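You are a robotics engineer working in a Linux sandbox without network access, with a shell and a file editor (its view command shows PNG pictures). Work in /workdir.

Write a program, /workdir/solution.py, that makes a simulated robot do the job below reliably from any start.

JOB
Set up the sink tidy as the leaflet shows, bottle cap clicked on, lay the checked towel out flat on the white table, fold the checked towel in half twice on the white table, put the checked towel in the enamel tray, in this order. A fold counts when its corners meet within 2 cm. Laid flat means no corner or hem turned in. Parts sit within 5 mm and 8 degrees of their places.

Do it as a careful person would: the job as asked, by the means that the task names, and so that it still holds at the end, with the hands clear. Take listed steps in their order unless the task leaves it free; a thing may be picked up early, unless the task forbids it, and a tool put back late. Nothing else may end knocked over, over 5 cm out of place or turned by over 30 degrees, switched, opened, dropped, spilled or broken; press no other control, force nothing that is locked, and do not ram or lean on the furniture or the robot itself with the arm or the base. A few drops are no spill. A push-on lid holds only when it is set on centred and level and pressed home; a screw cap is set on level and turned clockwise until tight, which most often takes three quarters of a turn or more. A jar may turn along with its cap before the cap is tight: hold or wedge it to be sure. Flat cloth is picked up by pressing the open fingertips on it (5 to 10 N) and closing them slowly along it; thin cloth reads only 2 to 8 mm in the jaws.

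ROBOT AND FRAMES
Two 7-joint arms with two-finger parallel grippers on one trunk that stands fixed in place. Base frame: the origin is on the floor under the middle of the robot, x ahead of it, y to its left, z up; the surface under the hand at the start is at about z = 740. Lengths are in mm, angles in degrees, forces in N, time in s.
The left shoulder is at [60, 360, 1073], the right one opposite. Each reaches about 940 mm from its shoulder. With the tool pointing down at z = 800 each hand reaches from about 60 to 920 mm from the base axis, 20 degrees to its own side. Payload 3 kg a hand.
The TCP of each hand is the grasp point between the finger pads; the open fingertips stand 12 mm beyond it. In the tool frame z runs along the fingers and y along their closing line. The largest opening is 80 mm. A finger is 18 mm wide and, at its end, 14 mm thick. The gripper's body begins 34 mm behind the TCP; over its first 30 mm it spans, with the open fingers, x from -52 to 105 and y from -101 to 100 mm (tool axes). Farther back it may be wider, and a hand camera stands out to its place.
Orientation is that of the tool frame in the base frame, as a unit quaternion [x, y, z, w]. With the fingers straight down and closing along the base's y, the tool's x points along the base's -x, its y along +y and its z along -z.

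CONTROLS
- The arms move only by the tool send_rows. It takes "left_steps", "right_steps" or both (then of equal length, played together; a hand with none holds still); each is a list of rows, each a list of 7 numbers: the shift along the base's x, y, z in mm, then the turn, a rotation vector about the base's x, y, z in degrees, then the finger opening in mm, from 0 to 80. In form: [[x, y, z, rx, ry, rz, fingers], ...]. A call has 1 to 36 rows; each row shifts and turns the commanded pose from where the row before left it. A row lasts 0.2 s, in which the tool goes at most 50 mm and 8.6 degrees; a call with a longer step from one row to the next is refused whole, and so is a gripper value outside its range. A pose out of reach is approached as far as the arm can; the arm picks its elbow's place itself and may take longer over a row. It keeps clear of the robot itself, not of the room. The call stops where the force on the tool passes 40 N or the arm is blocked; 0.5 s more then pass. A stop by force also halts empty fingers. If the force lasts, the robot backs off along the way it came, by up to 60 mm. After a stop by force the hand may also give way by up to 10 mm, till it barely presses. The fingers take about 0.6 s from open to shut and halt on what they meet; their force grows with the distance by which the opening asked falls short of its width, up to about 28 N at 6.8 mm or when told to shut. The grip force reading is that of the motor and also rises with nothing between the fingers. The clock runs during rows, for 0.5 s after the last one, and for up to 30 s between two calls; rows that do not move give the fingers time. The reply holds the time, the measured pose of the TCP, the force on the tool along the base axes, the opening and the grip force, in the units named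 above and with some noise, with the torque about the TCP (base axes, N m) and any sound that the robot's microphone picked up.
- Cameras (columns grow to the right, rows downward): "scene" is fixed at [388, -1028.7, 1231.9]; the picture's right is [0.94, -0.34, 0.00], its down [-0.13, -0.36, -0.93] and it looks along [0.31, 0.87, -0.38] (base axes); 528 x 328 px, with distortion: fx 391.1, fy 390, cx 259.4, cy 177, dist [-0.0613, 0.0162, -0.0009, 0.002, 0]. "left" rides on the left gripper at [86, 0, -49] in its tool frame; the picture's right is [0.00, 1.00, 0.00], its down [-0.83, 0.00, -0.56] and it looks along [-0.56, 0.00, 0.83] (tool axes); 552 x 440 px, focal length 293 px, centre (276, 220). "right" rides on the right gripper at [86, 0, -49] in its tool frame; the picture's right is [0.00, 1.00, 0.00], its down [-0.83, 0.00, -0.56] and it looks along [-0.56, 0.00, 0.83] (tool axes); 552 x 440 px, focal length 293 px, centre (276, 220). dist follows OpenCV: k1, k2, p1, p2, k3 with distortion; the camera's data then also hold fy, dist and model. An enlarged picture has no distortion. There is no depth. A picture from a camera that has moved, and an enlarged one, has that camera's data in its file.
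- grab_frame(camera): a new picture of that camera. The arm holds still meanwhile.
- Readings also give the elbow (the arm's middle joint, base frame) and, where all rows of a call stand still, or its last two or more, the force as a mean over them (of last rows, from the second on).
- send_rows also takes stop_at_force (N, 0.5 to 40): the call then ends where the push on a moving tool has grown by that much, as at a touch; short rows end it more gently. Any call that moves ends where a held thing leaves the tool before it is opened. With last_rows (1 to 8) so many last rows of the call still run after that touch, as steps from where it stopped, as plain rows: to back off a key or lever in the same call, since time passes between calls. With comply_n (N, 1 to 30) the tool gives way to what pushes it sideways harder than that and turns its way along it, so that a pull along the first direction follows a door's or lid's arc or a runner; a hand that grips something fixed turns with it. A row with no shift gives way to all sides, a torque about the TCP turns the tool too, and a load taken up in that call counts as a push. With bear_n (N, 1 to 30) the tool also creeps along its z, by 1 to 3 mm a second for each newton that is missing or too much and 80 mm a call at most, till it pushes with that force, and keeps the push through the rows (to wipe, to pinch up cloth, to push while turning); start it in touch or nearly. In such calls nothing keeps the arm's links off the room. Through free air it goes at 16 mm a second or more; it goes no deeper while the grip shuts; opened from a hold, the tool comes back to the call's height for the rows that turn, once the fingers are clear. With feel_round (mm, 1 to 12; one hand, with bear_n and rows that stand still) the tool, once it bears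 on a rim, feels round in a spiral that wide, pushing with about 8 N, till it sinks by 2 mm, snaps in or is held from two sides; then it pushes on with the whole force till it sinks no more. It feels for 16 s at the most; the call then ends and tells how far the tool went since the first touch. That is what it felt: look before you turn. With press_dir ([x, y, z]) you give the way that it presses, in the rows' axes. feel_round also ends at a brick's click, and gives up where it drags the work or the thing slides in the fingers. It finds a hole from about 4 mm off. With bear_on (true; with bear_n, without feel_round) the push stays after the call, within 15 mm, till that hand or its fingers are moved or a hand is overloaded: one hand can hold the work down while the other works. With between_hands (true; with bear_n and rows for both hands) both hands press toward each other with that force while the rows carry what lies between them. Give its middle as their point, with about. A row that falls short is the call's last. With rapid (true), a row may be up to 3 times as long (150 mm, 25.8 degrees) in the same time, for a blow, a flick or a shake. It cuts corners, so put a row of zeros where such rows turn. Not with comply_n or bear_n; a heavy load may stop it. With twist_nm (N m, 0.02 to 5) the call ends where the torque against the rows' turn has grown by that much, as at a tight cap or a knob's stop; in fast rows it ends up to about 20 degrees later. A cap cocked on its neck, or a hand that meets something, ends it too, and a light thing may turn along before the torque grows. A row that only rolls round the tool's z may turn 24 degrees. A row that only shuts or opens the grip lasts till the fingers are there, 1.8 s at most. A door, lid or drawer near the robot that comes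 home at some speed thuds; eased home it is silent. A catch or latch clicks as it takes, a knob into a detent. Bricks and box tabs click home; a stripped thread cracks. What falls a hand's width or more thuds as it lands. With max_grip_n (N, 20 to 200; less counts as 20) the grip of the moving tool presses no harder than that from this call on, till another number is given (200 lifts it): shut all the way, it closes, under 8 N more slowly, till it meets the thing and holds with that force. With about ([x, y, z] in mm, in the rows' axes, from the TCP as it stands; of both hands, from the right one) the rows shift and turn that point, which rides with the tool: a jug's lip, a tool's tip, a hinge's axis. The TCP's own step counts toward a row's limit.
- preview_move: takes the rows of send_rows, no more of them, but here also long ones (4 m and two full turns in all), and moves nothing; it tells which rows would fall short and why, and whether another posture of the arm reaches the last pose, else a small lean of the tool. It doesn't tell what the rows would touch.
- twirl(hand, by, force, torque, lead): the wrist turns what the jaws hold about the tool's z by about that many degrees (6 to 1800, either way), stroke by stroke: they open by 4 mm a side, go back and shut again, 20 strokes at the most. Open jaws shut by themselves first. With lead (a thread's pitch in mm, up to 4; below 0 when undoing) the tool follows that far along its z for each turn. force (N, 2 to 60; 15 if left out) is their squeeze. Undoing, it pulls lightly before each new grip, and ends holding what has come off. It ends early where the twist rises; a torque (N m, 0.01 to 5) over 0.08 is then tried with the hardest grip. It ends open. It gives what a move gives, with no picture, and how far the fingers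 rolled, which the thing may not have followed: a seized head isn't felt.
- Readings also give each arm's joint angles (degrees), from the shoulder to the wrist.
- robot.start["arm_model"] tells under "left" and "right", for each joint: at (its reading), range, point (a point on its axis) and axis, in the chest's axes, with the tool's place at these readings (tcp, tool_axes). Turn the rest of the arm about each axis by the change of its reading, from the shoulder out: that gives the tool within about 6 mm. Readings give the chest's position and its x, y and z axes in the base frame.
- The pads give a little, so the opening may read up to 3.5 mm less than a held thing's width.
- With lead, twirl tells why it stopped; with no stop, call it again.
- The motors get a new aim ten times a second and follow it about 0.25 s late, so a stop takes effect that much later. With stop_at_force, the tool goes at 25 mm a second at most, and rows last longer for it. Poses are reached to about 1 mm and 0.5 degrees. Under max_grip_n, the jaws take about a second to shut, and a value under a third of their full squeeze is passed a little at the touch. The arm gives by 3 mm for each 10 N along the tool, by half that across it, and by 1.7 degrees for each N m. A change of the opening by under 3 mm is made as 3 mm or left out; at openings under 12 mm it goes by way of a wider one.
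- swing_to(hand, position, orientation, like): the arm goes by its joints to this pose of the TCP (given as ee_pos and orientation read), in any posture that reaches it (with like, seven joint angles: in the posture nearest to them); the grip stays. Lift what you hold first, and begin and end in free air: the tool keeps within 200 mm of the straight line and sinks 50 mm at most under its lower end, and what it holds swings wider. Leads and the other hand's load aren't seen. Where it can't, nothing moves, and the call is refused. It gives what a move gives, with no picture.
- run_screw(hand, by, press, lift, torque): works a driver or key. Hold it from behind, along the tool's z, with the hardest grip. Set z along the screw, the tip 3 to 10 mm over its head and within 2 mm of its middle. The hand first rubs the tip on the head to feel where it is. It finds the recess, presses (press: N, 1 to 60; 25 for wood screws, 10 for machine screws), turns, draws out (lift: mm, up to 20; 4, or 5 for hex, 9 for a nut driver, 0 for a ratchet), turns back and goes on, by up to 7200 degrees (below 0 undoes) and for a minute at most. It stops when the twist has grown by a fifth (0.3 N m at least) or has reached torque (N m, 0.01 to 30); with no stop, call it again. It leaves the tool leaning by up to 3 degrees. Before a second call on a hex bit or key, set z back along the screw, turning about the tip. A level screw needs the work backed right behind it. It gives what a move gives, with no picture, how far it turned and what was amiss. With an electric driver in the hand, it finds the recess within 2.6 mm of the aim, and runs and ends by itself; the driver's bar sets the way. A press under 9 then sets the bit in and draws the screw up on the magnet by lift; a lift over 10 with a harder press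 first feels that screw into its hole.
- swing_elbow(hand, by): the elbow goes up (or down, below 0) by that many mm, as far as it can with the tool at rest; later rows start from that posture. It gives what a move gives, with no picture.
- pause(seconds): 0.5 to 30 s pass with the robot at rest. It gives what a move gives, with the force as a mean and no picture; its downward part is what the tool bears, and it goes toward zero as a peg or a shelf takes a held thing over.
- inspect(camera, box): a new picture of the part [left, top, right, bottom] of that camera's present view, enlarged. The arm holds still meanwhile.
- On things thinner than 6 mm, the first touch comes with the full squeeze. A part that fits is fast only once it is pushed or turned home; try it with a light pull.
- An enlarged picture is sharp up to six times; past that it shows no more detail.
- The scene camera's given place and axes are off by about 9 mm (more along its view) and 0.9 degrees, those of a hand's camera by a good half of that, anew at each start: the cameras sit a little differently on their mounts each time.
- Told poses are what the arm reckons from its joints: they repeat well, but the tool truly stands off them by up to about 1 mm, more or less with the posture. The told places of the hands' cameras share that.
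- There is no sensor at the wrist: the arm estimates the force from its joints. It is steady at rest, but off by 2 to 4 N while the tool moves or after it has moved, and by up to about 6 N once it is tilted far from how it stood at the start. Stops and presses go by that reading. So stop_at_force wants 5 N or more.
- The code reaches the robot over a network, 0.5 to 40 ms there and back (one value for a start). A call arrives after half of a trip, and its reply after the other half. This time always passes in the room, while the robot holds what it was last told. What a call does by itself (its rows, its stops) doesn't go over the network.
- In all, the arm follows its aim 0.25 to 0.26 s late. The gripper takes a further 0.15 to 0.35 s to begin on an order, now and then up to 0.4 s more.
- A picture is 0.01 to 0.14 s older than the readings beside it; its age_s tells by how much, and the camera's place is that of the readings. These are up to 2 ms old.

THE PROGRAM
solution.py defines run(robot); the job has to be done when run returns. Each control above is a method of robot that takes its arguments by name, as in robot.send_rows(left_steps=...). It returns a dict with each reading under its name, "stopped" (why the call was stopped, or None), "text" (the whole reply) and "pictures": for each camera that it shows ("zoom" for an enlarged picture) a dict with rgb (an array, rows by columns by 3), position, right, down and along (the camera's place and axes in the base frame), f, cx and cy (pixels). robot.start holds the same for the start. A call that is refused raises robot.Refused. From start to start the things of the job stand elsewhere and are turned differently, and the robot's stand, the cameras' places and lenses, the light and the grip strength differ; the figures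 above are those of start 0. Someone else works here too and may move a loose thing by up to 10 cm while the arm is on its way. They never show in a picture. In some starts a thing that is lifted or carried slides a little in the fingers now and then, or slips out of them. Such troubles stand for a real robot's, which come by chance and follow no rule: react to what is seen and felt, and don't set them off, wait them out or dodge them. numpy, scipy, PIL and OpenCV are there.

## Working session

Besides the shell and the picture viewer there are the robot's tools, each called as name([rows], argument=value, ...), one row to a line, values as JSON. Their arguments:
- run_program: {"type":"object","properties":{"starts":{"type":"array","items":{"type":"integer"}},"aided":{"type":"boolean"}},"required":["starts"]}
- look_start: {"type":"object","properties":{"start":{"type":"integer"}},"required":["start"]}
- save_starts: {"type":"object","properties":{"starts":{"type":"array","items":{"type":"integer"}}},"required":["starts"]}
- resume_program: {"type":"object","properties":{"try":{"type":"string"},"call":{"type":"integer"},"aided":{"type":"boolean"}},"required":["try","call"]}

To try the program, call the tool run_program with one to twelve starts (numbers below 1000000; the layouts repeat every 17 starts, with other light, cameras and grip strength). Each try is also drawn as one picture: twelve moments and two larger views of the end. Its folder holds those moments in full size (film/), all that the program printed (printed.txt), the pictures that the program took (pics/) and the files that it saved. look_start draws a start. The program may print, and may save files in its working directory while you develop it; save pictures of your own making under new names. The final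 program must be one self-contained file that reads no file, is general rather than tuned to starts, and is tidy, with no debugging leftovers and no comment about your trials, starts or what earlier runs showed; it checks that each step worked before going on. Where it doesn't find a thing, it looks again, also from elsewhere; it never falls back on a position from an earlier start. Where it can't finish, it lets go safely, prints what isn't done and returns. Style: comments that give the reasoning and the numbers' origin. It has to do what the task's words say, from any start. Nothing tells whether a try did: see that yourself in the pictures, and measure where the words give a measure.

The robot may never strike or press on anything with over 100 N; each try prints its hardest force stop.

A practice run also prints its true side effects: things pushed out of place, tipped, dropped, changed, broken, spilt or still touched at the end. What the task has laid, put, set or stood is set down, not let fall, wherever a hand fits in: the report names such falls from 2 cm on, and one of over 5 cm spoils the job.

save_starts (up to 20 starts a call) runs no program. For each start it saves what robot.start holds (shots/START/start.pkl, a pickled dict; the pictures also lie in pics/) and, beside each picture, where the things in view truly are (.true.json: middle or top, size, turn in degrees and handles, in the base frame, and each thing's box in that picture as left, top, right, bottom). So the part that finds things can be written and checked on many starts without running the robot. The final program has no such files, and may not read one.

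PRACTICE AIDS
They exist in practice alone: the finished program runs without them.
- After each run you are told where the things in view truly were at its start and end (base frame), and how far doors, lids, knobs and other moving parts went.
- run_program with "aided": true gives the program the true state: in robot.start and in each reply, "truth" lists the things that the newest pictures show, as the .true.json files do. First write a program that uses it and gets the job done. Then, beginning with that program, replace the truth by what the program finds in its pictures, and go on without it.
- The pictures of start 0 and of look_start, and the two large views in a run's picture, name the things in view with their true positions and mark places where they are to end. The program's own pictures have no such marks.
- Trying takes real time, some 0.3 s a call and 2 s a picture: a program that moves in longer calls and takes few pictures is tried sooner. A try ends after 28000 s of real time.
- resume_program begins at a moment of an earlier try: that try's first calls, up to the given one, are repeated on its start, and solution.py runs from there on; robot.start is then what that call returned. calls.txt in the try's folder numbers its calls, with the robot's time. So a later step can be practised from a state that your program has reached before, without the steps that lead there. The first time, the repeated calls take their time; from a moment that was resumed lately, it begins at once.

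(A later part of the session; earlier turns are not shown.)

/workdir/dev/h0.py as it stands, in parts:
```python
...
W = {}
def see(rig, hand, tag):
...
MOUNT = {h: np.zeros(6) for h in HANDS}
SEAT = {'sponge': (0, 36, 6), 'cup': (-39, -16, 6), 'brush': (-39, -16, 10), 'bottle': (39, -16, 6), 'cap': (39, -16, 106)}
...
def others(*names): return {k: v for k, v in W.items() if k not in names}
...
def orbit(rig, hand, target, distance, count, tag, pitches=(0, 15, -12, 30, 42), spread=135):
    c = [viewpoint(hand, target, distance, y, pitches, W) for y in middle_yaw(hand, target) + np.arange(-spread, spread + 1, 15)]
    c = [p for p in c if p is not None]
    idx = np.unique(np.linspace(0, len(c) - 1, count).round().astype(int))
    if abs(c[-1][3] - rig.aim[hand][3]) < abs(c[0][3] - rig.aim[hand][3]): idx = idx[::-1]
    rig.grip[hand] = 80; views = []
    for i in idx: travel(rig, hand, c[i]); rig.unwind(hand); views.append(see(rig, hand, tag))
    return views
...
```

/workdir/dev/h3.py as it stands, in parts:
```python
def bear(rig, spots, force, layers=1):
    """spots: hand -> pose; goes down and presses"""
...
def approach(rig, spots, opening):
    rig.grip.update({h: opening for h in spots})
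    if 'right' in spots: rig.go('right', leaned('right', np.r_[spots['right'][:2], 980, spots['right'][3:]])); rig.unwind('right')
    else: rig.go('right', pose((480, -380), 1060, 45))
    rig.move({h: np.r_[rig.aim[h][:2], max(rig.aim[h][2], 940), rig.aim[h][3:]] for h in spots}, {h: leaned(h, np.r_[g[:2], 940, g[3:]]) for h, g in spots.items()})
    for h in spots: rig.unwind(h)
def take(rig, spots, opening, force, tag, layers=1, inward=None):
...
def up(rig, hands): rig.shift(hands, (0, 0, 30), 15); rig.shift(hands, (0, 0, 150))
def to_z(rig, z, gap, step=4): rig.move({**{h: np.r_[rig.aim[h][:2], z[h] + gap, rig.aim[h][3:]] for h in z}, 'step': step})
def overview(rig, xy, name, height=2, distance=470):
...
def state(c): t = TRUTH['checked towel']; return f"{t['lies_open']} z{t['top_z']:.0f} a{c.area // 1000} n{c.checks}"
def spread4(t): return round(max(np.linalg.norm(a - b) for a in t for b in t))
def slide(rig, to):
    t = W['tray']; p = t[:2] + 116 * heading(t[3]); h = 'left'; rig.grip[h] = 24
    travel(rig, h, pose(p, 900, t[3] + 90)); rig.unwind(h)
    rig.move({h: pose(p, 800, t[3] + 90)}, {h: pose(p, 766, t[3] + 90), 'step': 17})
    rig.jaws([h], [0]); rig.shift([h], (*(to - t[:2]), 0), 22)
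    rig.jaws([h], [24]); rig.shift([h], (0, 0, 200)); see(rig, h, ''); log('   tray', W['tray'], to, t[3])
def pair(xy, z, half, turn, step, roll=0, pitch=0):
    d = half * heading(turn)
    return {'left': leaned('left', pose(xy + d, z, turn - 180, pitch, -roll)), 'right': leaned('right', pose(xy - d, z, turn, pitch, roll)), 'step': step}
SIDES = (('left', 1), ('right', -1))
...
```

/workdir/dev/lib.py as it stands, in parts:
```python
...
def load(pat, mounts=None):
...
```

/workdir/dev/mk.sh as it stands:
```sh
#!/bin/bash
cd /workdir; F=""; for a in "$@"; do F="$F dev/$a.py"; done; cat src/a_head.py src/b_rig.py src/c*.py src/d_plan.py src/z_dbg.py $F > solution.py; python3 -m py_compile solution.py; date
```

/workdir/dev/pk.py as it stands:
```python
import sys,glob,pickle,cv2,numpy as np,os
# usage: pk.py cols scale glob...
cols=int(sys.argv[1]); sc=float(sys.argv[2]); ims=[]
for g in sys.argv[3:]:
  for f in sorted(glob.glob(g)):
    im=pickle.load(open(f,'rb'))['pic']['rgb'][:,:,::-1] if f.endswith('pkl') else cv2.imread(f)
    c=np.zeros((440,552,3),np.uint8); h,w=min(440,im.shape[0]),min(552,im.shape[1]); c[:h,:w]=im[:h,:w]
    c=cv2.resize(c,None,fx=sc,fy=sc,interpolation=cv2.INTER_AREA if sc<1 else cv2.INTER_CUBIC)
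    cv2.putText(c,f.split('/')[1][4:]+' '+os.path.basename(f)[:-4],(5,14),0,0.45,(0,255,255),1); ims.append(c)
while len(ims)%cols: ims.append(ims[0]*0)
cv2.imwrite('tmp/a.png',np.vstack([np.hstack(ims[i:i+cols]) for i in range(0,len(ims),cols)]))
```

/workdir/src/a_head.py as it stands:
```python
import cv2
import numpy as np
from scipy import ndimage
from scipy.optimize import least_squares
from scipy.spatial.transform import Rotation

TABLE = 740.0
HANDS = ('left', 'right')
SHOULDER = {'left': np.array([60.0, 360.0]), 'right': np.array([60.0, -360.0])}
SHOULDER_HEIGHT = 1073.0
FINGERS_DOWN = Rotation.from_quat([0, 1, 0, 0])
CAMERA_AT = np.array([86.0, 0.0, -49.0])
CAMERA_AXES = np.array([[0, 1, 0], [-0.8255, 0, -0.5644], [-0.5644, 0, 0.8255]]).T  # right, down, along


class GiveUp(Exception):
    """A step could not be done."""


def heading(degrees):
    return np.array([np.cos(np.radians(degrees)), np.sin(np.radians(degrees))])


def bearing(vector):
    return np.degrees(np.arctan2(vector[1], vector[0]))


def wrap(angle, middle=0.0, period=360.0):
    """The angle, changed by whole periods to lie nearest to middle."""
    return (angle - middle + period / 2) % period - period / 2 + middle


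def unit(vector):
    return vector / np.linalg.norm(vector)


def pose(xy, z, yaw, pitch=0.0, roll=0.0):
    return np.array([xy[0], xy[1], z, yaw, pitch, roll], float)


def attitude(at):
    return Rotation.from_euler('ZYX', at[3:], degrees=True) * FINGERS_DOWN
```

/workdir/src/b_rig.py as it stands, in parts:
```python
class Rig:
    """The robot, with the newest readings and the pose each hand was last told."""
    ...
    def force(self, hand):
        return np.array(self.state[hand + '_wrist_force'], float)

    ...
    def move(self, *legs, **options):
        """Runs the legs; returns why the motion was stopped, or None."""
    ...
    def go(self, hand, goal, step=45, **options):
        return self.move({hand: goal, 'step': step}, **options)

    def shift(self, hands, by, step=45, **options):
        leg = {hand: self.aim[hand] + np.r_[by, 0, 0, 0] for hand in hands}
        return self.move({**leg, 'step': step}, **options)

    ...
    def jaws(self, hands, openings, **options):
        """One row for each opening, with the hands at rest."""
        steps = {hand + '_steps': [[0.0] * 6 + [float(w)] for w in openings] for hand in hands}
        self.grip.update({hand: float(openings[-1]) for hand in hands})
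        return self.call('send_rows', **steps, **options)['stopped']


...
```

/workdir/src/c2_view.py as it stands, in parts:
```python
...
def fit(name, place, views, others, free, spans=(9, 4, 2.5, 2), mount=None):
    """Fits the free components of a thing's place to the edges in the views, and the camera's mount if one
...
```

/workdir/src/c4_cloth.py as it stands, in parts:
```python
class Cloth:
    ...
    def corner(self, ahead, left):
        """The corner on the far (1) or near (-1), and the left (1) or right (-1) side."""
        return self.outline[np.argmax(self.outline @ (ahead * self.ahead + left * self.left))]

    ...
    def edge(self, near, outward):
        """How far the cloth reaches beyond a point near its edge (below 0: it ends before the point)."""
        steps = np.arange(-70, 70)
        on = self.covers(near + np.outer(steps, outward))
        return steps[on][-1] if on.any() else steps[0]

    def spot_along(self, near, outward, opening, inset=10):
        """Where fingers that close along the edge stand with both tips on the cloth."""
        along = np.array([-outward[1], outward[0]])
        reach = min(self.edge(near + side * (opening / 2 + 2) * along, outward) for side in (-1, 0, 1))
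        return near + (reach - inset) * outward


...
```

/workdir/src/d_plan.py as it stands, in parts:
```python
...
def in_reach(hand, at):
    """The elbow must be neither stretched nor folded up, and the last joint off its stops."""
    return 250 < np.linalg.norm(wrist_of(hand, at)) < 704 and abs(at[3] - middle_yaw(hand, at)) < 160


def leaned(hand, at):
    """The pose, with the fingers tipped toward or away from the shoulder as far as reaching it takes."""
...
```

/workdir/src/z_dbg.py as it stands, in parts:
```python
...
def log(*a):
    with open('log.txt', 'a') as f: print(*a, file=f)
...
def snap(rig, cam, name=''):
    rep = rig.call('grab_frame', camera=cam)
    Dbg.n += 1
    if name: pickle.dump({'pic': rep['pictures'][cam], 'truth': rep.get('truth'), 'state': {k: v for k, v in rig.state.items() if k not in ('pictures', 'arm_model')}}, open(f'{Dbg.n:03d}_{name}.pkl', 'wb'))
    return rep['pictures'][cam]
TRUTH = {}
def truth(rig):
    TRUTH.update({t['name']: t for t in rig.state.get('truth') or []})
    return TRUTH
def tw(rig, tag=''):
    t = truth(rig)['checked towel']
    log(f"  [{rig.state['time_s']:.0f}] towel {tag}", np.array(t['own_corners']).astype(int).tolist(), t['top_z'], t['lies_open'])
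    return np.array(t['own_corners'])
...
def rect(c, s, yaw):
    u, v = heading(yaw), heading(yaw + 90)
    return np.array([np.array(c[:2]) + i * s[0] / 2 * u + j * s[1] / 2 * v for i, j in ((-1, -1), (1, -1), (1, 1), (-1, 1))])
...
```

View /workdir/runs/010_start6/film.png

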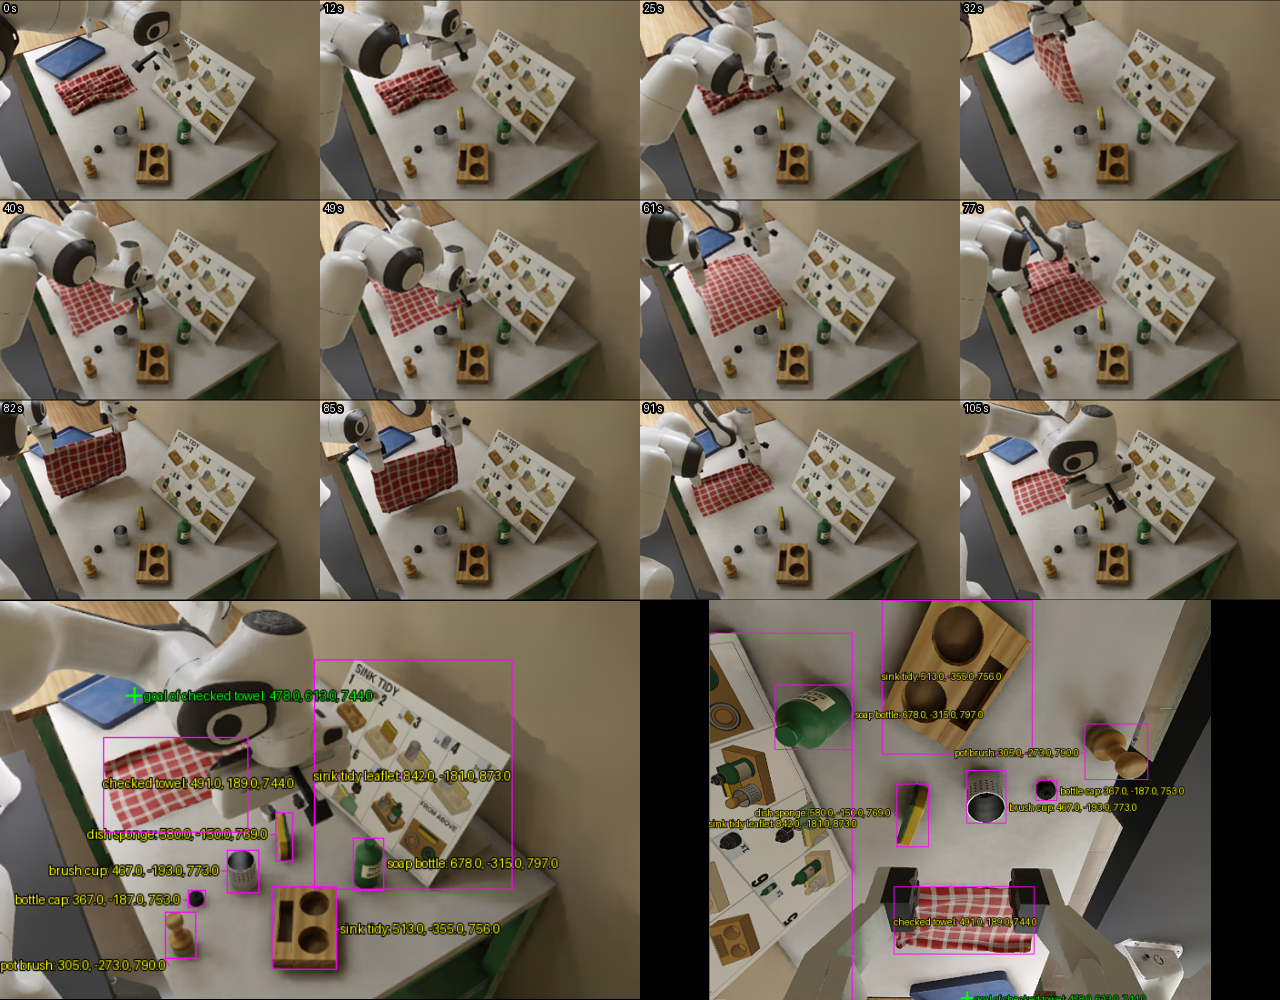

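```bash
cd /workdir; cat > tmp/q.py <<'E'
exec(open('dev/lib.py').read()); exec(open('src/b_rig.py').read()); exec(open('src/d_plan.py').read())
import json
for s in range(17):
    T={}
    for f in glob.glob(f'shots/{s}/**/*.true.json',recursive=True):
        d=json.load(open(f)); d=d if isinstance(d,list) else d.get('things',d)
        for t in d: T[t['name']]=t
    c=np.array(T['checked towel']['own_corners'])[:,:2]; F=T['white table']['top'][0]-365
    u=unit(c[1]+c[2]-c[0]-c[3]); a=bearing(u)
    ok=[in_reach(h,pose(p+26*u,750,a-sd*90)) for h,p,sd in (('left',c[3],1),('right',c[0],-1))]
    need=next(d for d in range(0,300,5) if in_reach('left',pose(c[3]+26*u+[d,0],750,a-90)))
    t=T['enamel tray']; L=T['sink tidy leaflet']
    print(s,'F',round(F),'ty',round(T['white table']['top'][1]),c.astype(int).tolist(),round(a),ok,need,'tray',t['centre'][:2],t['yaw'],'leaf',L['centre'][:2],L['yaw'],'tidy',T['sink tidy']['centre'][:2])
E
python3 tmp/q.py; grep -n "grab_frame" runs/024_start13/calls.txt | sed -n 8,14p
```

```text
0 F 310 ty 70 [[408, -19], [729, 38], [683, 244], [356, 197]] 9 [np.True_, np.True_] 0 tray [580.0, 492.0] -73.0 leaf [865.0, -258.0] -86.0 tidy [501.0, -283.0]
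16:16 21.9 s grab_frame
24:24 38.9 s grab_frame
28:28 47.8 s grab_frame
56:56 104.6 s grab_frame
72:72 139.1 s grab_frame
86:86 170.6 s grab_frame
97:97 199.3 s grab_frameTraceback (most recent call last):
  File "/workdir/tmp/q.py", line 12, in <module>
    t=T['enamel tray']; L=T['sink tidy leaflet']
                          ~^^^^^^^^^^^^^^^^^^^^^
KeyError: 'sink tidy leaflet'
```

```bash
cd /workdir; sed -i "s/L=T\['sink tidy leaflet'\]/L=T.get('sink tidy leaflet',dict(centre=[0,0],yaw=0))/" tmp/q.py; python3 tmp/q.py | sed 's/np.True_/Y/g; s/np.False_/N/g; s/\.0//g'
```

```text
0 F 310 ty 70 [[408, -19], [729, 38], [683, 244], [356, 197]] 9 [Y, Y] 0 tray [580, 492] -73 leaf [865, -258] -86 tidy [501, -283]
1 F 410 ty 70 [[506, 11], [832, 25], [812, 240], [484, 232]] 2 [Y, Y] 0 tray [650, 488] -78 leaf [0, 0] 0 tidy [646, -353]Traceback (most recent call last):
  File "/workdir/tmp/q.py", line 12, in <module>
    t=T['enamel tray']; L=T.get('sink tidy leaflet',dict(centre=[0,0],yaw=0))
      ~^^^^^^^^^^^^^^^
KeyError: 'enamel tray'
```

```bash
cd /workdir; sed -i "s/t=T\['enamel tray'\]/t=T.get('enamel tray',dict(centre=[0,0],yaw=0))/; s/T\['sink tidy'\]/T.get('sink tidy',dict(centre=[0,0]))/" tmp/q.py; python3 tmp/q.py | sed 's/np.True_/Y/g; s/np.False_/N/g; s/\.0//g'
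```

```text
0 F 310 ty 70 [[408, -19], [729, 38], [683, 244], [356, 197]] 9 [Y, Y] 0 tray [580, 492] -73 leaf [865, -258] -86 tidy [501, -283]
1 F 410 ty 70 [[506, 11], [832, 25], [812, 240], [484, 232]] 2 [Y, Y] 0 tray [650, 488] -78 leaf [0, 0] 0 tidy [646, -353]
2 F 410 ty 70 [[467, 23], [771, -95], [839, 110], [535, 234]] -22 [Y, Y] 0 tray [0, 0] 0 leaf [0, 0] 0 tidy [609, -203]
3 F 410 ty 20 [[542, -70], [868, -70], [861, 141], [530, 152]] -1 [Y, Y] 0 tray [685, 376] -90 leaf [0, 0] 0 tidy [547, -189]
4 F 410 ty 20 [[466, -114], [791, -97], [768, 119], [440, 108]] 2 [Y, Y] 0 tray [621, 330] -92 leaf [0, 0] 0 tidy [568, -382]
5 F 310 ty 70 [[387, 52], [702, -34], [747, 177], [433, 268]] -16 [Y, Y] 0 tray [567, 452] -97 leaf [869, -265] -87 tidy [578, -408]
6 F 260 ty 70 [[341, 42], [667, 41], [658, 255], [327, 261]] -1 [N, Y] 5 tray [478, 461] -69 leaf [842, -181] -84 tidy [513, -355]
7 F 360 ty 20 [[400, -35], [715, -116], [758, 95], [443, 183]] -15 [Y, Y] 0 tray [568, 336] -77 leaf [0, 0] 0 tidy [502, -379]
8 F 410 ty 20 [[465, 13], [785, -46], [815, 166], [493, 235]] -11 [Y, Y] 0 tray [657, 356] -101 leaf [0, 0] 0 tidy [617, -421]
9 F 310 ty 20 [[374, 39], [664, -111], [754, 87], [465, 242]] -28 [Y, Y] 0 tray [630, 354] -98 leaf [891, -318] -80 tidy [607, -199]
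10 F 460 ty 20 [[527, -92], [852, -75], [831, 138], [501, 128]] 2 [Y, Y] 0 tray [690, 390] -78 leaf [0, 0] 0 tidy [581, -275]
11 F 360 ty 20 [[480, -111], [805, -85], [780, 127], [449, 109]] 4 [Y, Y] 0 tray [0, 0] 0 leaf [900, -331] -83 tidy [556, -380]
12 F 360 ty 20 [[447, 47], [748, -78], [820, 126], [520, 257]] -23 [Y, Y] 0 tray [602, 428] -72 leaf [0, 0] 0 tidy [569, -488]
13 F 260 ty 70 [[353, 10], [668, -71], [711, 141], [395, 227]] -15 [Y, Y] 0 tray [564, 404] -69 leaf [820, -266] -98 tidy [422, -391]
14 F 360 ty -30 [[511, -150], [823, -58], [753, 145], [435, 59]] 16 [Y, Y] 0 tray [0, 0] 0 leaf [0, 0] 0 tidy [651, -427]
15 F 360 ty 70 [[475, -31], [784, 72], [708, 272], [391, 177]] 18 [Y, Y] 0 tray [685, 453] -88 leaf [0, 0] 0 tidy [461, -420]
16 F 310 ty 70 [[394, -72], [709, 12], [646, 216], [323, 137]] 14 [Y, Y] 0 tray [510, 395] -101 leaf [910, -220] -90 tidy [671, -328]
```

```bash
cd /workdir; sed -n '1,/^SIDES/p' dev/h3.py > dev/k0.py; cat >> dev/k0.py <<'E'
def rel(t, b): return ((t - t.mean(0))[:, :2] @ np.c_[heading(b), heading(b + 90)]).round().astype(int).tolist()
def smooth(rig, c, end, way, wide=5, inset=13):
    G = {h: leaned(h, pose(c.corner(end, side) - inset * end * c.ahead - 14 * side * c.left, 750, 0 if end > 0 else -side * 90)) for h, side in SIDES}
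    approach(rig, G, 0); bear(rig, G, 4)
    rig.move({**{h: rig.aim[h] + np.r_[way * end * c.ahead + side * wide * c.left, 0, 0, 0, 0] for h, side in SIDES}, 'step': 8})
    up(rig, HANDS)
def sides(t): return [round(np.linalg.norm(t[i] - t[i - 1])) for i in range(4)]
TIDYX = [501, 646, 609, 547, 568, 578, 513, 502, 617, 607, 581, 556, 569, 422, 651, 461, 671]
def begin(robot):
    rig = Rig(robot); truth(rig)
    rig.move({'left': pose((540, 380), 1120, 0, 20), 'right': pose((520, -340), 1120, 0, 20)})
    see(rig, 'right', ''); see(rig, 'left', '')
    rig.move({'left': pose((660, 260), 1100, 0, 12), 'right': pose((680, -340), 1100, 0, 12)})
    see(rig, 'right', ''); see(rig, 'left', '')
    return rig, TIDYX.index(int(W['tidy'][0]))
E
cat > dev/k1.py <<'E'
def spread(rig, c, hem, yc, V, front):
    flap = V['flap']
    G = {h: pose(c.spot_along(c.corner(-1, side) + flap * c.ahead, side * c.left, 40), 750, c.turn - side * 90) for h, side in SIDES}
    z = take(rig, G, 40, 7, 'corner', 1, c.middle)
    half = max(170, np.linalg.norm(G['left'][:2] - G['right'][:2]) / 2 - 10)
    two = lambda x, z, step: pair(np.array([x, yc]), z, half, 90, step)
    rig.shift(HANDS, (20, 0, 50), 20)
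    first, stop = front - 15, hem - 46
    rig.move(two(560, 1120, 30)); half = 205; rig.move(two(560, 1120, 12), stop_at_force=10)
    pull = lambda: (rig.force('right')[1] - rig.force('left')[1]) / 2
    hist = []
    for half in range(220, 256, 5):
        rig.move(two(560, 1120, 5)); hist.append(round(float(pull()), 1))
        if hist[-1] - min(hist) > 3: break
    log('   stretch', half, hist); half -= 4
    rig.move(two(first, 1110, 25), two(first, 1030, 20), two(stop - 100, 825, 22), two(stop - 30, 775, 12), two(stop, 750 + V['gap'], 8))
    snap(rig, 'left', 'held')
    rig.jaws(HANDS, [V['open']], max_grip_n=20); snap(rig, 'left', 'opened')
    if V['pull']: rig.shift(HANDS, (V['pull'], 0, 4), 8)
    up(rig, HANDS)
def fold1(rig, c, near, yc, V):
    l, r = (c.corner(1, 1) + c.corner(-1, 1)) / 2, (c.corner(1, -1) + c.corner(-1, -1)) / 2
    v = unit(l - r); a = bearing(v); l, r = c.spot_along(l, v, 50), c.spot_along(r, -v, 50)
    half = np.linalg.norm(l - r) / 2; m = (l + r) / 2
    z = take(rig, {'left': pose(l, 870, a - 180), 'right': pose(r, 870, a)}, 50, 9, 'middle1', 1, m)
    row = lambda x, z, step: pair(np.array([x, yc]), z, half, 90, step)
    rig.move(pair(m, 830, half, a, 15), pair(m, 950, half, a, 20), row(near - 25, 950, 15)); t = tw(rig, 'hang1')
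    rig.move(row(near - 20, 925, 12), row(near + 20, 905, 12), row(near + 125, 790, 15), row(near + 165, 768, 8))
    to_z(rig, z, 12); rig.jaws(HANDS, [24]); rig.shift(HANDS, (18, 0, 4), 8); up(rig, HANDS)
def fold2(rig, c, t, V):
    h = 'left'; t = t[:, :2]; o = np.argsort(t[:, 1]); src, dst = t[o[:2]].mean(0), t[o[2:]].mean(0)
    v = unit(dst - src); u = np.array([v[1], -v[0]]); a = bearing(u); wide = V['wide']
    p = src + V['across'] * u; p = p - c.edge(p, -v) * v + (V['overlap'] + wide / 2) * v
    z = take(rig, {h: pose(p, 870, a)}, wide, V['f2'], 'end', 2, c.middle)
    snap(rig, h, 'endheld')
    s0 = (p - src) @ v; length = np.linalg.norm(dst - src); eaten = s0 + wide / 2
    crease = length / 2; R = crease - eaten + V['loss']; R0 = crease - eaten
    at = lambda s, z, roll, step: {h: pose(p + (s - s0) * v, z, a, 0, roll), 'step': step}
    legs = [at(crease - (R0 - 8) * np.cos(q), 765 + 0.85 * R0 * np.sin(q), -V['roll'] * q / 2.6, 16) for q in np.radians([25, 50, 75, 100, 125, 150])]
    rig.move(*legs, at(crease + R, V['high'], -V['roll'], 8)); snap(rig, h, 'placed'); tw(rig, 'placed')
    rig.jaws([h], [V['open2']]); snap(rig, h, 'placedopen'); tw(rig, 'open')
    rig.shift([h], (*(V['push'] * v), 8), 8); up(rig, [h])
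    return a
def towel(rig, V):
    front = TRUTH['white table']['top'][0] - 365; near = np.clip(380, front + 35, front + 60)
    left = max([rect(W['tidy'], (156, 110), W['tidy'][3])[:, 1].max()] + [W[k][1] + 30 for k in SEAT])
    yc = max(left + 345, 100)
    home = W['tray'].copy()
    rig.go('left', pose((480, 420), 1080, 0))
    views = orbit(rig, 'right', W['tidy'][:3] + [0, 0, 32], 240, 4, ''); fit('tidy', W['tidy'], views, others('tidy'), (0, 1, 3), (16, 9, 4, 2.5, 2, 2), MOUNT['right'])
    rig.go('right', pose((480, -380), 1060, 45))
    need = yc + 290 - rect(home, (235, 320), home[3])[:, 1].min()
    if need > 0: slide(rig, home[:2] + [0, need])
    c, t = overview(rig, np.array(TRUTH['checked towel']['corners']).mean(0)[:2], 'pleated')
    mid = np.array([near + 177, yc])
    spread(rig, c, near + 354, yc, V, front)
    c, t = overview(rig, mid, 'pass'); print('pass', V['gap'], V['open'], V['pull'], state(c), sides(t), len(c.squares), int(t[:, 0].min() - near), end='; ')
    if c.area < 176000:
        smooth(rig, c, 1, 35); c, t = overview(rig, c.middle + [20, 0], 'drag'); print('drag', state(c), sides(t), end='; ')
    if c.area < 165000: return
    fold1(rig, c, near + 10, yc, V)
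    c, t = overview(rig, np.array([near + 100, yc]), 'fold1', 3); print('\nFOLD1', (t[1] - t[0])[:2].astype(int), (t[2] - t[3])[:2].astype(int), state(c))
    if c.area < 70000 or c.size[1] < 480: return
    a = fold2(rig, c, t, V)
    c, t = overview(rig, c.middle + [0, 120], 'fold2', 6, 360); print('FOLD2', spread4(t), rel(t, a), state(c))
ORDER = [1, 4, 7, 12, 13, 15, 0, 9]
def run(robot):
    try:
        rig, s = begin(robot); k = ORDER.index(s)
        V = dict(flap=26, across=80, loss=10)
        V['gap'], V['open'], V['pull'] = ((12, 44, 0), (12, 44, 40), (22, 70, 0), (6, 70, 25))[k % 4]
        V['wide'], V['f2'], V['overlap'], V['roll'], V['high'], V['open2'], V['push'] = ((80, 16, 6, 0, 770, 80, 0), (66, 24, 4, 0, 770, 80, 0), (80, 16, 6, 35, 790, 60, 40), (66, 24, 4, 35, 790, 60, 40))[k // 2]
        towel(rig, V)
    except GiveUp as e: print('GAVE UP', e)
E
dev/mk.sh h0 k0 k1; python3 - <<'E'
exec(open('/workdir/src/a_head.py').read())
print(attitude(pose((0,0),0,0,0,-35)).apply([0,0,1]))
E
```

```text
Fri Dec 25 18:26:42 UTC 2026
[ 0.         -0.57357644 -0.81915204]
```

run_program(starts=[1,4,7,12,13,15,0,9], aided=true)

```text
start 1: the program ran to its end; ended at 138 s after 82 calls; force stops 12, the hardest at 51 N; side effects: none; picture: runs/025_start1/film.png
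truly, at the start (base frame, mm): sink tidy middle [646.0, -353.0, 756.0], turned 104.0 degrees; dish sponge middle [804.0, -208.0, 769.0], turned 76.0 degrees; brush cup middle [484.0, -126.0, 773.0], turned 142.0 degrees; pot brush middle [471.0, -431.0, 790.0], turned -110.0 degrees; soap bottle middle [797.0, -317.0, 797.0], turned 29.0 degrees; bottle cap middle [691.0, -201.0, 753.0], turned 121.0 degrees; checked towel middle [659.0, 128.0, 753.0], its own corners [[506.0, 11.0, 741.0], [832.0, 25.0, 741.0], [812.0, 240.0, 743.0], [484.0, 232.0, 741.0]], 39% lying open; white table top [775.0, 70.0, 740.0], turned 90.0 degrees; towel tray top [650.0, 488.0, 744.0], turned -78.0 degrees; enamel tray middle [650.0, 488.0, 754.0], turned -78.0 degrees
truly, at the end (base frame, mm): sink tidy middle [646.0, -353.0, 756.0], turned 104.0 degrees; dish sponge middle [804.0, -208.0, 769.0], turned 76.0 degrees; brush cup middle [484.0, -126.0, 773.0], turned 142.0 degrees; pot brush middle [471.0, -431.0, 790.0], turned -110.0 degrees; soap bottle middle [797.0, -317.0, 797.0], turned 29.0 degrees; bottle cap middle [691.0, -201.0, 753.0], turned 121.0 degrees; checked towel middle [494.0, 88.0, 762.0], its own corners [[502.0, 1.0, 741.0], [504.0, 34.0, 741.0], [497.0, 229.0, 742.0], [448.0, 164.0, 743.0]], 18% lying open; white table top [775.0, 70.0, 740.0], turned 90.0 degrees; towel tray top [651.0, 687.0, 744.0], turned -78.0 degrees; enamel tray middle [651.0, 687.0, 754.0], turned -78.0 degrees
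pass 12 44 0 0.18 z826 a29 n35 [174, 51, 179, 66] 3 -10; drag 0.18 z816 a29 n30 [172, 33, 195, 81];

start 4: the program ran to its end; ended at 150 s after 77 calls; force stops 5, the hardest at 48 N; side effects: none; picture: runs/025_start4/film.png
truly, at the start (base frame, mm): sink tidy middle [568.0, -382.0, 756.0], turned -89.0 degrees; dish sponge middle [447.0, -419.0, 769.0], turned 113.0 degrees; brush cup middle [608.0, -208.0, 773.0], turned 59.0 degrees; pot brush middle [591.0, -505.0, 790.0], turned 111.0 degrees; soap bottle middle [777.0, -445.0, 797.0], turned -57.0 degrees; bottle cap middle [786.0, -341.0, 753.0], turned 35.0 degrees; checked towel middle [617.0, 6.0, 753.0], its own corners [[466.0, -114.0, 741.0], [791.0, -97.0, 741.0], [768.0, 119.0, 743.0], [440.0, 108.0, 741.0]], 40% lying open; white table top [775.0, 20.0, 740.0], turned 90.0 degrees; towel tray top [621.0, 330.0, 744.0], turned -92.0 degrees; enamel tray middle [621.0, 330.0, 754.0], turned -92.0 degrees
truly, at the end (base frame, mm): sink tidy middle [568.0, -382.0, 756.0], turned -89.0 degrees; dish sponge middle [447.0, -419.0, 769.0], turned 113.0 degrees; brush cup middle [608.0, -208.0, 773.0], turned 59.0 degrees; pot brush middle [591.0, -505.0, 790.0], turned 111.0 degrees; soap bottle middle [777.0, -445.0, 797.0], turned -57.0 degrees; bottle cap middle [786.0, -341.0, 753.0], turned 35.0 degrees; checked towel middle [602.0, -35.0, 750.0], its own corners [[760.0, -64.0, 752.0], [520.0, -201.0, 741.0], [619.0, 152.0, 741.0], [441.0, -95.0, 741.0]], 40% lying open; white table top [775.0, 20.0, 740.0], turned 90.0 degrees; towel tray top [621.0, 579.0, 744.0], turned -92.0 degrees; enamel tray middle [621.0, 579.0, 754.0], turned -92.0 degrees
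pass 12 44 40 0.38 z787 a64 n54 [322, 276, 343, 300] 21 -33; drag 0.4 z790 a65 n51 [321, 277, 367, 304];

start 7: the program ran to its end; ended at 130 s after 72 calls; force stops 9, the hardest at 47 N; side effects: none; picture: runs/025_start7/film.png
truly, at the start (base frame, mm): sink tidy middle [502.0, -379.0, 756.0], turned -31.0 degrees; dish sponge middle [674.0, -426.0, 769.0], turned 11.0 degrees; brush cup middle [532.0, -203.0, 773.0], turned -119.0 degrees; pot brush middle [433.0, -514.0, 790.0], turned 130.0 degrees; soap bottle middle [699.0, -209.0, 797.0], turned -104.0 degrees; bottle cap middle [743.0, -335.0, 753.0], turned -171.0 degrees; checked towel middle [579.0, 33.0, 753.0], its own corners [[400.0, -35.0, 741.0], [715.0, -116.0, 741.0], [758.0, 95.0, 746.0], [443.0, 183.0, 741.0]], 39% lying open; white table top [725.0, 20.0, 740.0], turned 90.0 degrees; towel tray top [568.0, 336.0, 744.0], turned -77.0 degrees; enamel tray middle [568.0, 336.0, 754.0], turned -77.0 degrees
truly, at the end (base frame, mm): sink tidy middle [502.0, -379.0, 756.0], turned -31.0 degrees; dish sponge middle [674.0, -426.0, 769.0], turned 11.0 degrees; brush cup middle [532.0, -203.0, 773.0], turned -119.0 degrees; pot brush middle [433.0, -514.0, 790.0], turned 130.0 degrees; soap bottle middle [699.0, -209.0, 797.0], turned -104.0 degrees; bottle cap middle [743.0, -335.0, 753.0], turned -171.0 degrees; checked towel middle [523.0, 172.0, 753.0], its own corners [[474.0, -14.0, 747.0], [520.0, -65.0, 741.0], [484.0, 379.0, 747.0], [487.0, 352.0, 767.0]], 29% lying open; white table top [725.0, 20.0, 740.0], turned 90.0 degrees; towel tray top [569.0, 614.0, 744.0], turned -77.0 degrees; enamel tray middle [569.0, 614.0, 754.0], turned -77.0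 degrees
pass 22 70 0 0.26 z794 a39 n39 [341, 71, 437, 39] 14 56; drag 0.29 z784 a43 n46 [367, 69, 445, 34];

start 12: the program ran to its end; ended at 136 s after 69 calls; force stops 2, the hardest at 47 N; side effects: none; picture: runs/025_start12/film.png
truly, at the start (base frame, mm): sink tidy middle [569.0, -488.0, 756.0], turned 111.0 degrees; dish sponge middle [574.0, -193.0, 769.0], turned 39.0 degrees; brush cup middle [502.0, -340.0, 773.0], turned 87.0 degrees; pot brush middle [410.0, -201.0, 790.0], turned -48.0 degrees; soap bottle middle [622.0, -300.0, 797.0], turned -16.0 degrees; bottle cap middle [409.0, -362.0, 753.0], turned 29.0 degrees; checked towel middle [635.0, 89.0, 753.0], its own corners [[447.0, 47.0, 741.0], [748.0, -78.0, 741.0], [820.0, 126.0, 743.0], [520.0, 257.0, 741.0]], 40% lying open; white table top [725.0, 20.0, 740.0], turned 90.0 degrees; towel tray top [602.0, 428.0, 744.0], turned -72.0 degrees; enamel tray middle [602.0, 428.0, 754.0], turned -72.0 degrees
truly, at the end (base frame, mm): sink tidy middle [569.0, -488.0, 756.0], turned 111.0 degrees; dish sponge middle [574.0, -193.0, 769.0], turned 39.0 degrees; brush cup middle [502.0, -340.0, 773.0], turned 87.0 degrees; pot brush middle [410.0, -201.0, 790.0], turned -48.0 degrees; soap bottle middle [622.0, -300.0, 797.0], turned -16.0 degrees; bottle cap middle [409.0, -362.0, 753.0], turned 29.0 degrees; checked towel middle [530.0, -45.0, 752.0], its own corners [[657.0, -115.0, 754.0], [509.0, -139.0, 741.0], [544.0, 170.0, 742.0], [365.0, -89.0, 741.0]], 33% lying open; white table top [725.0, 20.0, 740.0], turned 90.0 degrees; towel tray top [602.0, 633.0, 744.0], turned -72.0 degrees; enamel tray middle [602.0, 633.0, 754.0], turned -72.0 degrees
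pass 6 70 25 0.31 z792 a49 n46 [276, 147, 294, 312] 18 -37; drag 0.33 z790 a55 n46 [293, 150, 311, 315];

start 13: the program ran to its end; ended at 129 s after 71 calls; force stops 9, the hardest at 46 N; side effects: none; picture: runs/025_start13/film.png
truly, at the start (base frame, mm): sink tidy middle [422.0, -391.0, 756.0], turned -86.0 degrees; dish sponge middle [534.0, -273.0, 769.0], turned -12.0 degrees; brush cup middle [565.0, -406.0, 773.0], turned 86.0 degrees; pot brush middle [330.0, -244.0, 790.0], turned -163.0 degrees; soap bottle middle [418.0, -130.0, 797.0], turned 108.0 degrees; bottle cap middle [294.0, -412.0, 753.0], turned -124.0 degrees; checked towel middle [533.0, 79.0, 753.0], its own corners [[353.0, 10.0, 741.0], [668.0, -71.0, 741.0], [711.0, 141.0, 742.0], [395.0, 227.0, 741.0]], 39% lying open; white table top [625.0, 70.0, 740.0], turned 90.0 degrees; towel tray top [564.0, 404.0, 744.0], turned -69.0 degrees; enamel tray middle [564.0, 404.0, 754.0], turned -69.0 degrees; sink tidy leaflet middle [820.0, -266.0, 873.0], turned -98.0 degrees
truly, at the end (base frame, mm): sink tidy middle [422.0, -391.0, 756.0], turned -86.0 degrees; dish sponge middle [534.0, -273.0, 769.0], turned -12.0 degrees; brush cup middle [565.0, -406.0, 773.0], turned 86.0 degrees; pot brush middle [330.0, -244.0, 790.0], turned -163.0 degrees; soap bottle middle [418.0, -130.0, 797.0], turned 108.0 degrees; bottle cap middle [294.0, -412.0, 753.0], turned -124.0 degrees; checked towel middle [489.0, 235.0, 757.0], its own corners [[423.0, 48.0, 741.0], [496.0, 23.0, 741.0], [503.0, 445.0, 742.0], [546.0, 464.0, 759.0]], 24% lying open; white table top [625.0, 70.0, 740.0], turned 90.0 degrees; towel tray top [565.0, 702.0, 744.0], turned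 -69.0 degrees; enamel tray middle [565.0, 702.0, 754.0], turned -69.0 degrees
pass 12 44 0 0.22 z810 a38 n39 [417, 92, 415, 46] 10 69; drag 0.24 z802 a41 n37 [434, 77, 422, 50];

start 15: the program ran to its end; ended at 131 s after 74 calls; force stops 9, the hardest at 52 N; side effects: none; picture: runs/025_start15/film.png
truly, at the start (base frame, mm): sink tidy middle [461.0, -420.0, 756.0], turned -55.0 degrees; dish sponge middle [648.0, -459.0, 769.0], turned 70.0 degrees; brush cup middle [460.0, -197.0, 773.0], turned -39.0 degrees; pot brush middle [680.0, -266.0, 790.0], turned 75.0 degrees; soap bottle middle [771.0, -427.0, 797.0], turned -33.0 degrees; bottle cap middle [616.0, -207.0, 753.0], turned 78.0 degrees; checked towel middle [589.0, 123.0, 753.0], its own corners [[475.0, -31.0, 741.0], [784.0, 72.0, 741.0], [708.0, 272.0, 743.0], [391.0, 177.0, 741.0]], 39% lying open; white table top [725.0, 70.0, 740.0], turned 90.0 degrees; towel tray top [685.0, 453.0, 744.0], turned -88.0 degrees; enamel tray middle [685.0, 453.0, 754.0], turned -88.0 degrees
truly, at the end (base frame, mm): sink tidy middle [461.0, -420.0, 756.0], turned -55.0 degrees; dish sponge middle [648.0, -459.0, 769.0], turned 70.0 degrees; brush cup middle [460.0, -197.0, 773.0], turned -39.0 degrees; pot brush middle [680.0, -266.0, 790.0], turned 75.0 degrees; soap bottle middle [771.0, -427.0, 797.0], turned -33.0 degrees; bottle cap middle [616.0, -207.0, 753.0], turned 78.0 degrees; checked towel middle [519.0, 219.0, 754.0], its own corners [[395.0, 27.0, 741.0], [525.0, -29.0, 741.0], [481.0, 421.0, 741.0], [618.0, 428.0, 764.0]], 35% lying open; white table top [725.0, 70.0, 740.0], turned 90.0 degrees; towel tray top [685.0, 592.0, 744.0], turned -88.0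 degrees; enamel tray middle [685.0, 592.0, 754.0], turned -88.0 degrees
pass 12 44 40 0.32 z783 a52 n53 [431, 139, 446, 99] 16 -22; drag 0.35 z792 a59 n56 [459, 142, 452, 139];

start 0: the program crashed; ended at 91 s after 54 calls; force stops 5, the hardest at 43 N; side effects: red towel on the floor; picture: runs/025_start0/film.png
truly, at the start (base frame, mm): sink tidy middle [501.0, -283.0, 756.0], turned 154.0 degrees; dish sponge middle [700.0, -323.0, 769.0], turned -46.0 degrees; brush cup middle [405.0, -141.0, 773.0], turned -103.0 degrees; pot brush middle [437.0, -440.0, 790.0], turned 97.0 degrees; soap bottle middle [525.0, -425.0, 797.0], turned -146.0 degrees; bottle cap middle [484.0, -151.0, 753.0], turned 22.0 degrees; checked towel middle [543.0, 118.0, 753.0], its own corners [[408.0, -19.0, 741.0], [729.0, 38.0, 741.0], [683.0, 244.0, 741.0], [356.0, 197.0, 741.0]], 39% lying open; white table top [675.0, 70.0, 740.0], turned 90.0 degrees; towel tray top [580.0, 492.0, 744.0], turned -73.0 degrees; sink tidy leaflet middle [865.0, -258.0, 873.0], turned -86.0 degrees; enamel tray middle [580.0, 492.0, 754.0], turned -73.0 degrees
truly, at the end (base frame, mm): sink tidy middle [501.0, -283.0, 756.0], turned 154.0 degrees; dish sponge middle [700.0, -323.0, 769.0], turned -46.0 degrees; brush cup middle [405.0, -141.0, 773.0], turned -103.0 degrees; pot brush middle [437.0, -440.0, 790.0], turned 97.0 degrees; soap bottle middle [525.0, -425.0, 797.0], turned -146.0 degrees; bottle cap middle [484.0, -151.0, 753.0], turned 22.0 degrees; checked towel middle [221.0, 490.0, 9.0], its own corners [[432.0, 570.0, 1.0], [355.0, 325.0, 2.0], [-34.0, 415.0, 1.0], [84.0, 655.0, 16.0]], 58% lying open; white table top [675.0, 70.0, 740.0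], turned 90.0 degrees; towel tray top [579.0, 683.0, 744.0], turned -73.0 degrees; enamel tray middle [579.0, 683.0, 754.0], turned -73.0 degrees
Traceback (most recent call last):
  File "solution.py", line 786, in run
    towel(rig, V)
    ~~~~~^^^^^^^^
  File "solution.py", line 770, in towel
    c, t = overview(rig, mid, 'pass'); print('pass', V['gap'], V['open'], V['pull'], state(c), sides(t), len(c.squares), int(t[:, 0].min() - near), end='; ')
           ~~~~~~~~^^^^^^^^^^^^^^^^^^
  File "solution.py", line 685, in overview
    log('   cloth', c.area, c.checks, c.whole, c.size.round(), round(c.turn), [c.corner(*s).tolist() for s in ((-1, -1), (1, -1), (1, 1), (-1, 1))])
                            ^^^^^^^^
AttributeError: 'Cloth' object has no attribute 'checks'

start 9: the program crashed; ended at 130 s after 74 calls; force stops 0; side effects: none; picture: runs/025_start9/film.png
truly, at the start (base frame, mm): sink tidy middle [607.0, -199.0, 756.0], turned 22.0 degrees; dish sponge middle [711.0, -361.0, 769.0], turned 92.0 degrees; brush cup middle [454.0, -204.0, 773.0], turned 21.0 degrees; pot brush middle [613.0, -357.0, 790.0], turned 174.0 degrees; soap bottle middle [570.0, -459.0, 797.0], turned 115.0 degrees; bottle cap middle [339.0, -458.0, 753.0], turned 97.0 degrees; checked towel middle [565.0, 65.0, 753.0], its own corners [[374.0, 39.0, 741.0], [664.0, -111.0, 741.0], [754.0, 87.0, 743.0], [465.0, 242.0, 741.0]], 39% lying open; white table top [675.0, 20.0, 740.0], turned 90.0 degrees; towel tray top [630.0, 354.0, 744.0], turned -98.0 degrees; sink tidy leaflet middle [891.0, -318.0, 873.0], turned -80.0 degrees; enamel tray middle [630.0, 354.0, 754.0], turned -98.0 degrees
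truly, at the end (base frame, mm): sink tidy middle [607.0, -199.0, 756.0], turned 22.0 degrees; dish sponge middle [711.0, -361.0, 769.0], turned 92.0 degrees; brush cup middle [454.0, -204.0, 773.0], turned 21.0 degrees; pot brush middle [613.0, -357.0, 790.0], turned 174.0 degrees; soap bottle middle [570.0, -459.0, 797.0], turned 115.0 degrees; bottle cap middle [339.0, -458.0, 753.0], turned 97.0 degrees; checked towel middle [498.0, 415.0, 754.0], its own corners [[457.0, 391.0, 763.0], [601.0, 225.0, 743.0], [390.0, 572.0, 741.0], [711.0, 470.0, 749.0]], 38% lying open; white table top [675.0, 20.0, 740.0], turned 90.0 degrees; towel tray top [629.0, 655.0, 744.0], turned -98.0 degrees; enamel tray middle [629.0, 655.0, 754.0], turned -98.0 degrees
pass 6 70 25 0.36 z796 a60 n58 [253, 216, 390, 328] 8 -14; Traceback (most recent call last):
  File "<frozen runpy>", line 203, in _run_module_as_main
  File "<frozen runpy>", line 88, in _run_code
  File "solution.py", line 786, in run
    towel(rig, V)
    ~~~~~^^^^^^^^
  File "solution.py", line 772, in towel
    smooth(rig, c, 1, 35); c, t = overview(rig, c.middle + [20, 0], 'drag'); print('drag', state(c), sides(t), end='; ')
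                                  ~~~~~~~~^^^^^^^^^^^^^^^^^^^^^^^^^^^^^^^^^
  File "solution.py", line 680, in overview
    rig.unwind('right'); goal = viewpoint('right', np.r_[xy, TABLE], distance, 180, (22, 14, 30, 6), {}); rig.go('right', goal)
                                                                                                          ~~~~~~^^^^^^^^^^^^^^^
  File "solution.py", line 109, in go
    return self.move({hand: goal, 'step': step}, **options)
           ~~~~~~~~~^^^^^^^^^^^^^^^^^^^^^^^^^^^^^^^^^^^^^^^
  File "solution.py", line 93, in move
    rows, goals = self.rows(legs)
                  ~~~~~~~~~^^^^^^
  File "solution.py", line 77, in rows
    way = {hand: leg.get(hand, at[hand]) - at[hand] for hand in hands}
                 ~~~~~~~~~~~~~~~~~~~~~~~~^~~~~~~~~~
TypeError: unsupported operand type(s) for -: 'NoneType' and 'float'
```

```bash
cd /workdir; for s in 1 13 9; do echo == $s; grep -vE "cloth|tray|towel" runs/025_start$s/log.txt | cut -c1-220 | head -8; done; python3 dev/pk.py 4 0.6 'runs/025_start13/film/0[5-9]*' 'runs/025_start9/film/0[5-9]*' 'runs/025_start13/*held.pkl' 'runs/025_start9/*held.pkl'; ls runs/025_start13/film; tail -32 runs/025_start13/calls.txt | head -12 | cut -c1-200
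```

```text
== 1
   bear [[6.3, 5.4], [9.7, 6.6]] [np.float64(750.4), np.float64(752.7)] [[-0.01, -0.2, 0.13], [-0.03, 0.0, 0.05]]
   held corner [12.0, 2.9]
   STOP stopped in row 8 (right hand): the force on the tool passed its limit at 43 N (the reading [[562.0, 439.0, 1119.0, -91.0, -0.0, -0.0], [553.0, 58.0, 1121.0, 91.0, -2.0, -0.0]]
   STOP stopped in row 5 (left hand): the force on the tool passed its limit at 43 N (the readings [[562.0, 439.0, 1118.0, -92.0, -0.0, -0.0], [551.0, 59.0, 1123.0, 91.0, -3.0, -0.0]]
   STOP stopped in row 5 (left hand): the force on the tool passed its limit at 42 N (the readings [[562.0, 439.0, 1118.0, -92.0, -0.0, -0.0], [548.0, 58.0, 1123.0, 91.0, -3.0, -0.0]]
   STOP stopped in row 5 (left hand): the force on the tool passed its limit at 43 N (the readings [[562.0, 439.0, 1118.0, -92.0, -0.0, -0.0], [547.0, 59.0, 1124.0, 92.0, -3.0, -0.0]]
   STOP stopped in row 6 (left hand): the force on the tool passed its limit at 46 N (the readings [[563.0, 440.0, 1118.0, -93.0, -0.0, -0.0], [546.0, 58.0, 1125.0, 92.0, -3.0, -0.0]]
   STOP stopped in row 5 (right hand): the force on the tool passed its limit at 46 N (the reading [[563.0, 440.0, 1118.0, -93.0, -0.0, -0.0], [545.0, 58.0, 1126.0, 92.0, -4.0, -0.0]]
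== 13
   bear [[6.0, 5.9], [8.9, 8.4]] [np.float64(751.0), np.float64(752.6)] [[0.0, 0.24, 0.09], [0.04, 0.06, 0.06]]
   held corner [2.3, 3.4]
   STOP stopped in row 8 (left hand): the force on the tool passed its limit at 42 N (the readings [[561.0, 438.0, 1120.0, -91.0, -1.0, -0.0], [554.0, 51.0, 1121.0, 91.0, -1.0, -0.0]]
   STOP stopped in row 6 (left hand): the force on the tool passed its limit at 43 N (the readings [[562.0, 439.0, 1120.0, -91.0, -1.0, -0.0], [552.0, 50.0, 1122.0, 91.0, -2.0, -0.0]]
   STOP stopped in row 6 (right hand): the force on the tool passed its limit at 43 N (the reading [[563.0, 439.0, 1119.0, -92.0, -2.0, -0.0], [550.0, 49.0, 1122.0, 91.0, -2.0, -0.0]]
   STOP stopped in row 6 (right hand): the force on the tool passed its limit at 45 N (the reading [[563.0, 439.0, 1119.0, -92.0, -2.0, 0.0], [549.0, 48.0, 1123.0, 92.0, -3.0, -0.0]]
   STOP stopped in row 6 (left hand): the force on the tool passed its limit at 44 N (the readings [[563.0, 440.0, 1119.0, -92.0, -2.0, 0.0], [547.0, 48.0, 1122.0, 92.0, -3.0, -0.0]]
   STOP stopped in row 5 (left hand): the force on the tool passed its limit at 45 N (the readings [[563.0, 441.0, 1119.0, -92.0, -3.0, -0.0], [546.0, 48.0, 1123.0, 92.0, -3.0, -0.0]]
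== 9
   bear [[6.3, 9.3], [9.0, 9.3]] [np.float64(751.6), np.float64(753.9)] [[-0.05, -0.04, -0.01], [0.04, -0.1, -0.13]]
   held corner [2.2, 2.5]
   STOP stopped in row 4 (right hand): the held thing left the tool; the commanded pose is now the [[559.0, 461.0, 1121.0, -90.0, 0.0, 0.0], [564.0, -9.0, 1119.0, 90.0, 1.0, 0.0]]
   stretch 255 [24.5, 1.1, -0.0, 1.2, 1.1, 1.3, 0.8, 1.2]
   SHORT [562.0, 265.0, 980.0, 0.0, -5.0, 6.0] ['right hand 9 (row 9: the arm is stretched; short by 4.0 mm and 3.0 degrees)']
   SHORT [562.0, 265.0, 940.0, 0.0, -5.0, 6.0] ['right hand 2 (row 2: the arm is stretched; short by 5.0 mm and 4.0 degrees)']
   SHORT [562.0, 265.0, 795.0, 0.0, -5.0, 6.0] ['right hand 2 (row 2: the arm is stretched; short by 15.0 mm and 7.0 degrees)']
   bear [[1.1, 4.9], [3.6, 4.9]] [np.float64(752.3), np.float64(753.1)] [[-0.1, 0.16, 0.03], [-0.29, -0.09, 0.03]]
00_0s.png
01_13s.png
02_26s.png
03_37s.png
04_51s.png
05_63s.png
06_69s.png
07_82s.png
08_94s.png
09_106s.png
10_120s.png
11_129s.png
40 69.1 s send_rows
41 72.4 s send_rows
42 74.0 s send_rows
43 76.1 s send_rows
44 77.7 s send_rows
45 79.2 s send_rows
46 80.7 s send_rows
47 82.3 s send_rows
48 83.8 s send_rows
49 85.2 s send_rows
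50 86.7 s send_rows
51 88.3 s send_rows
```

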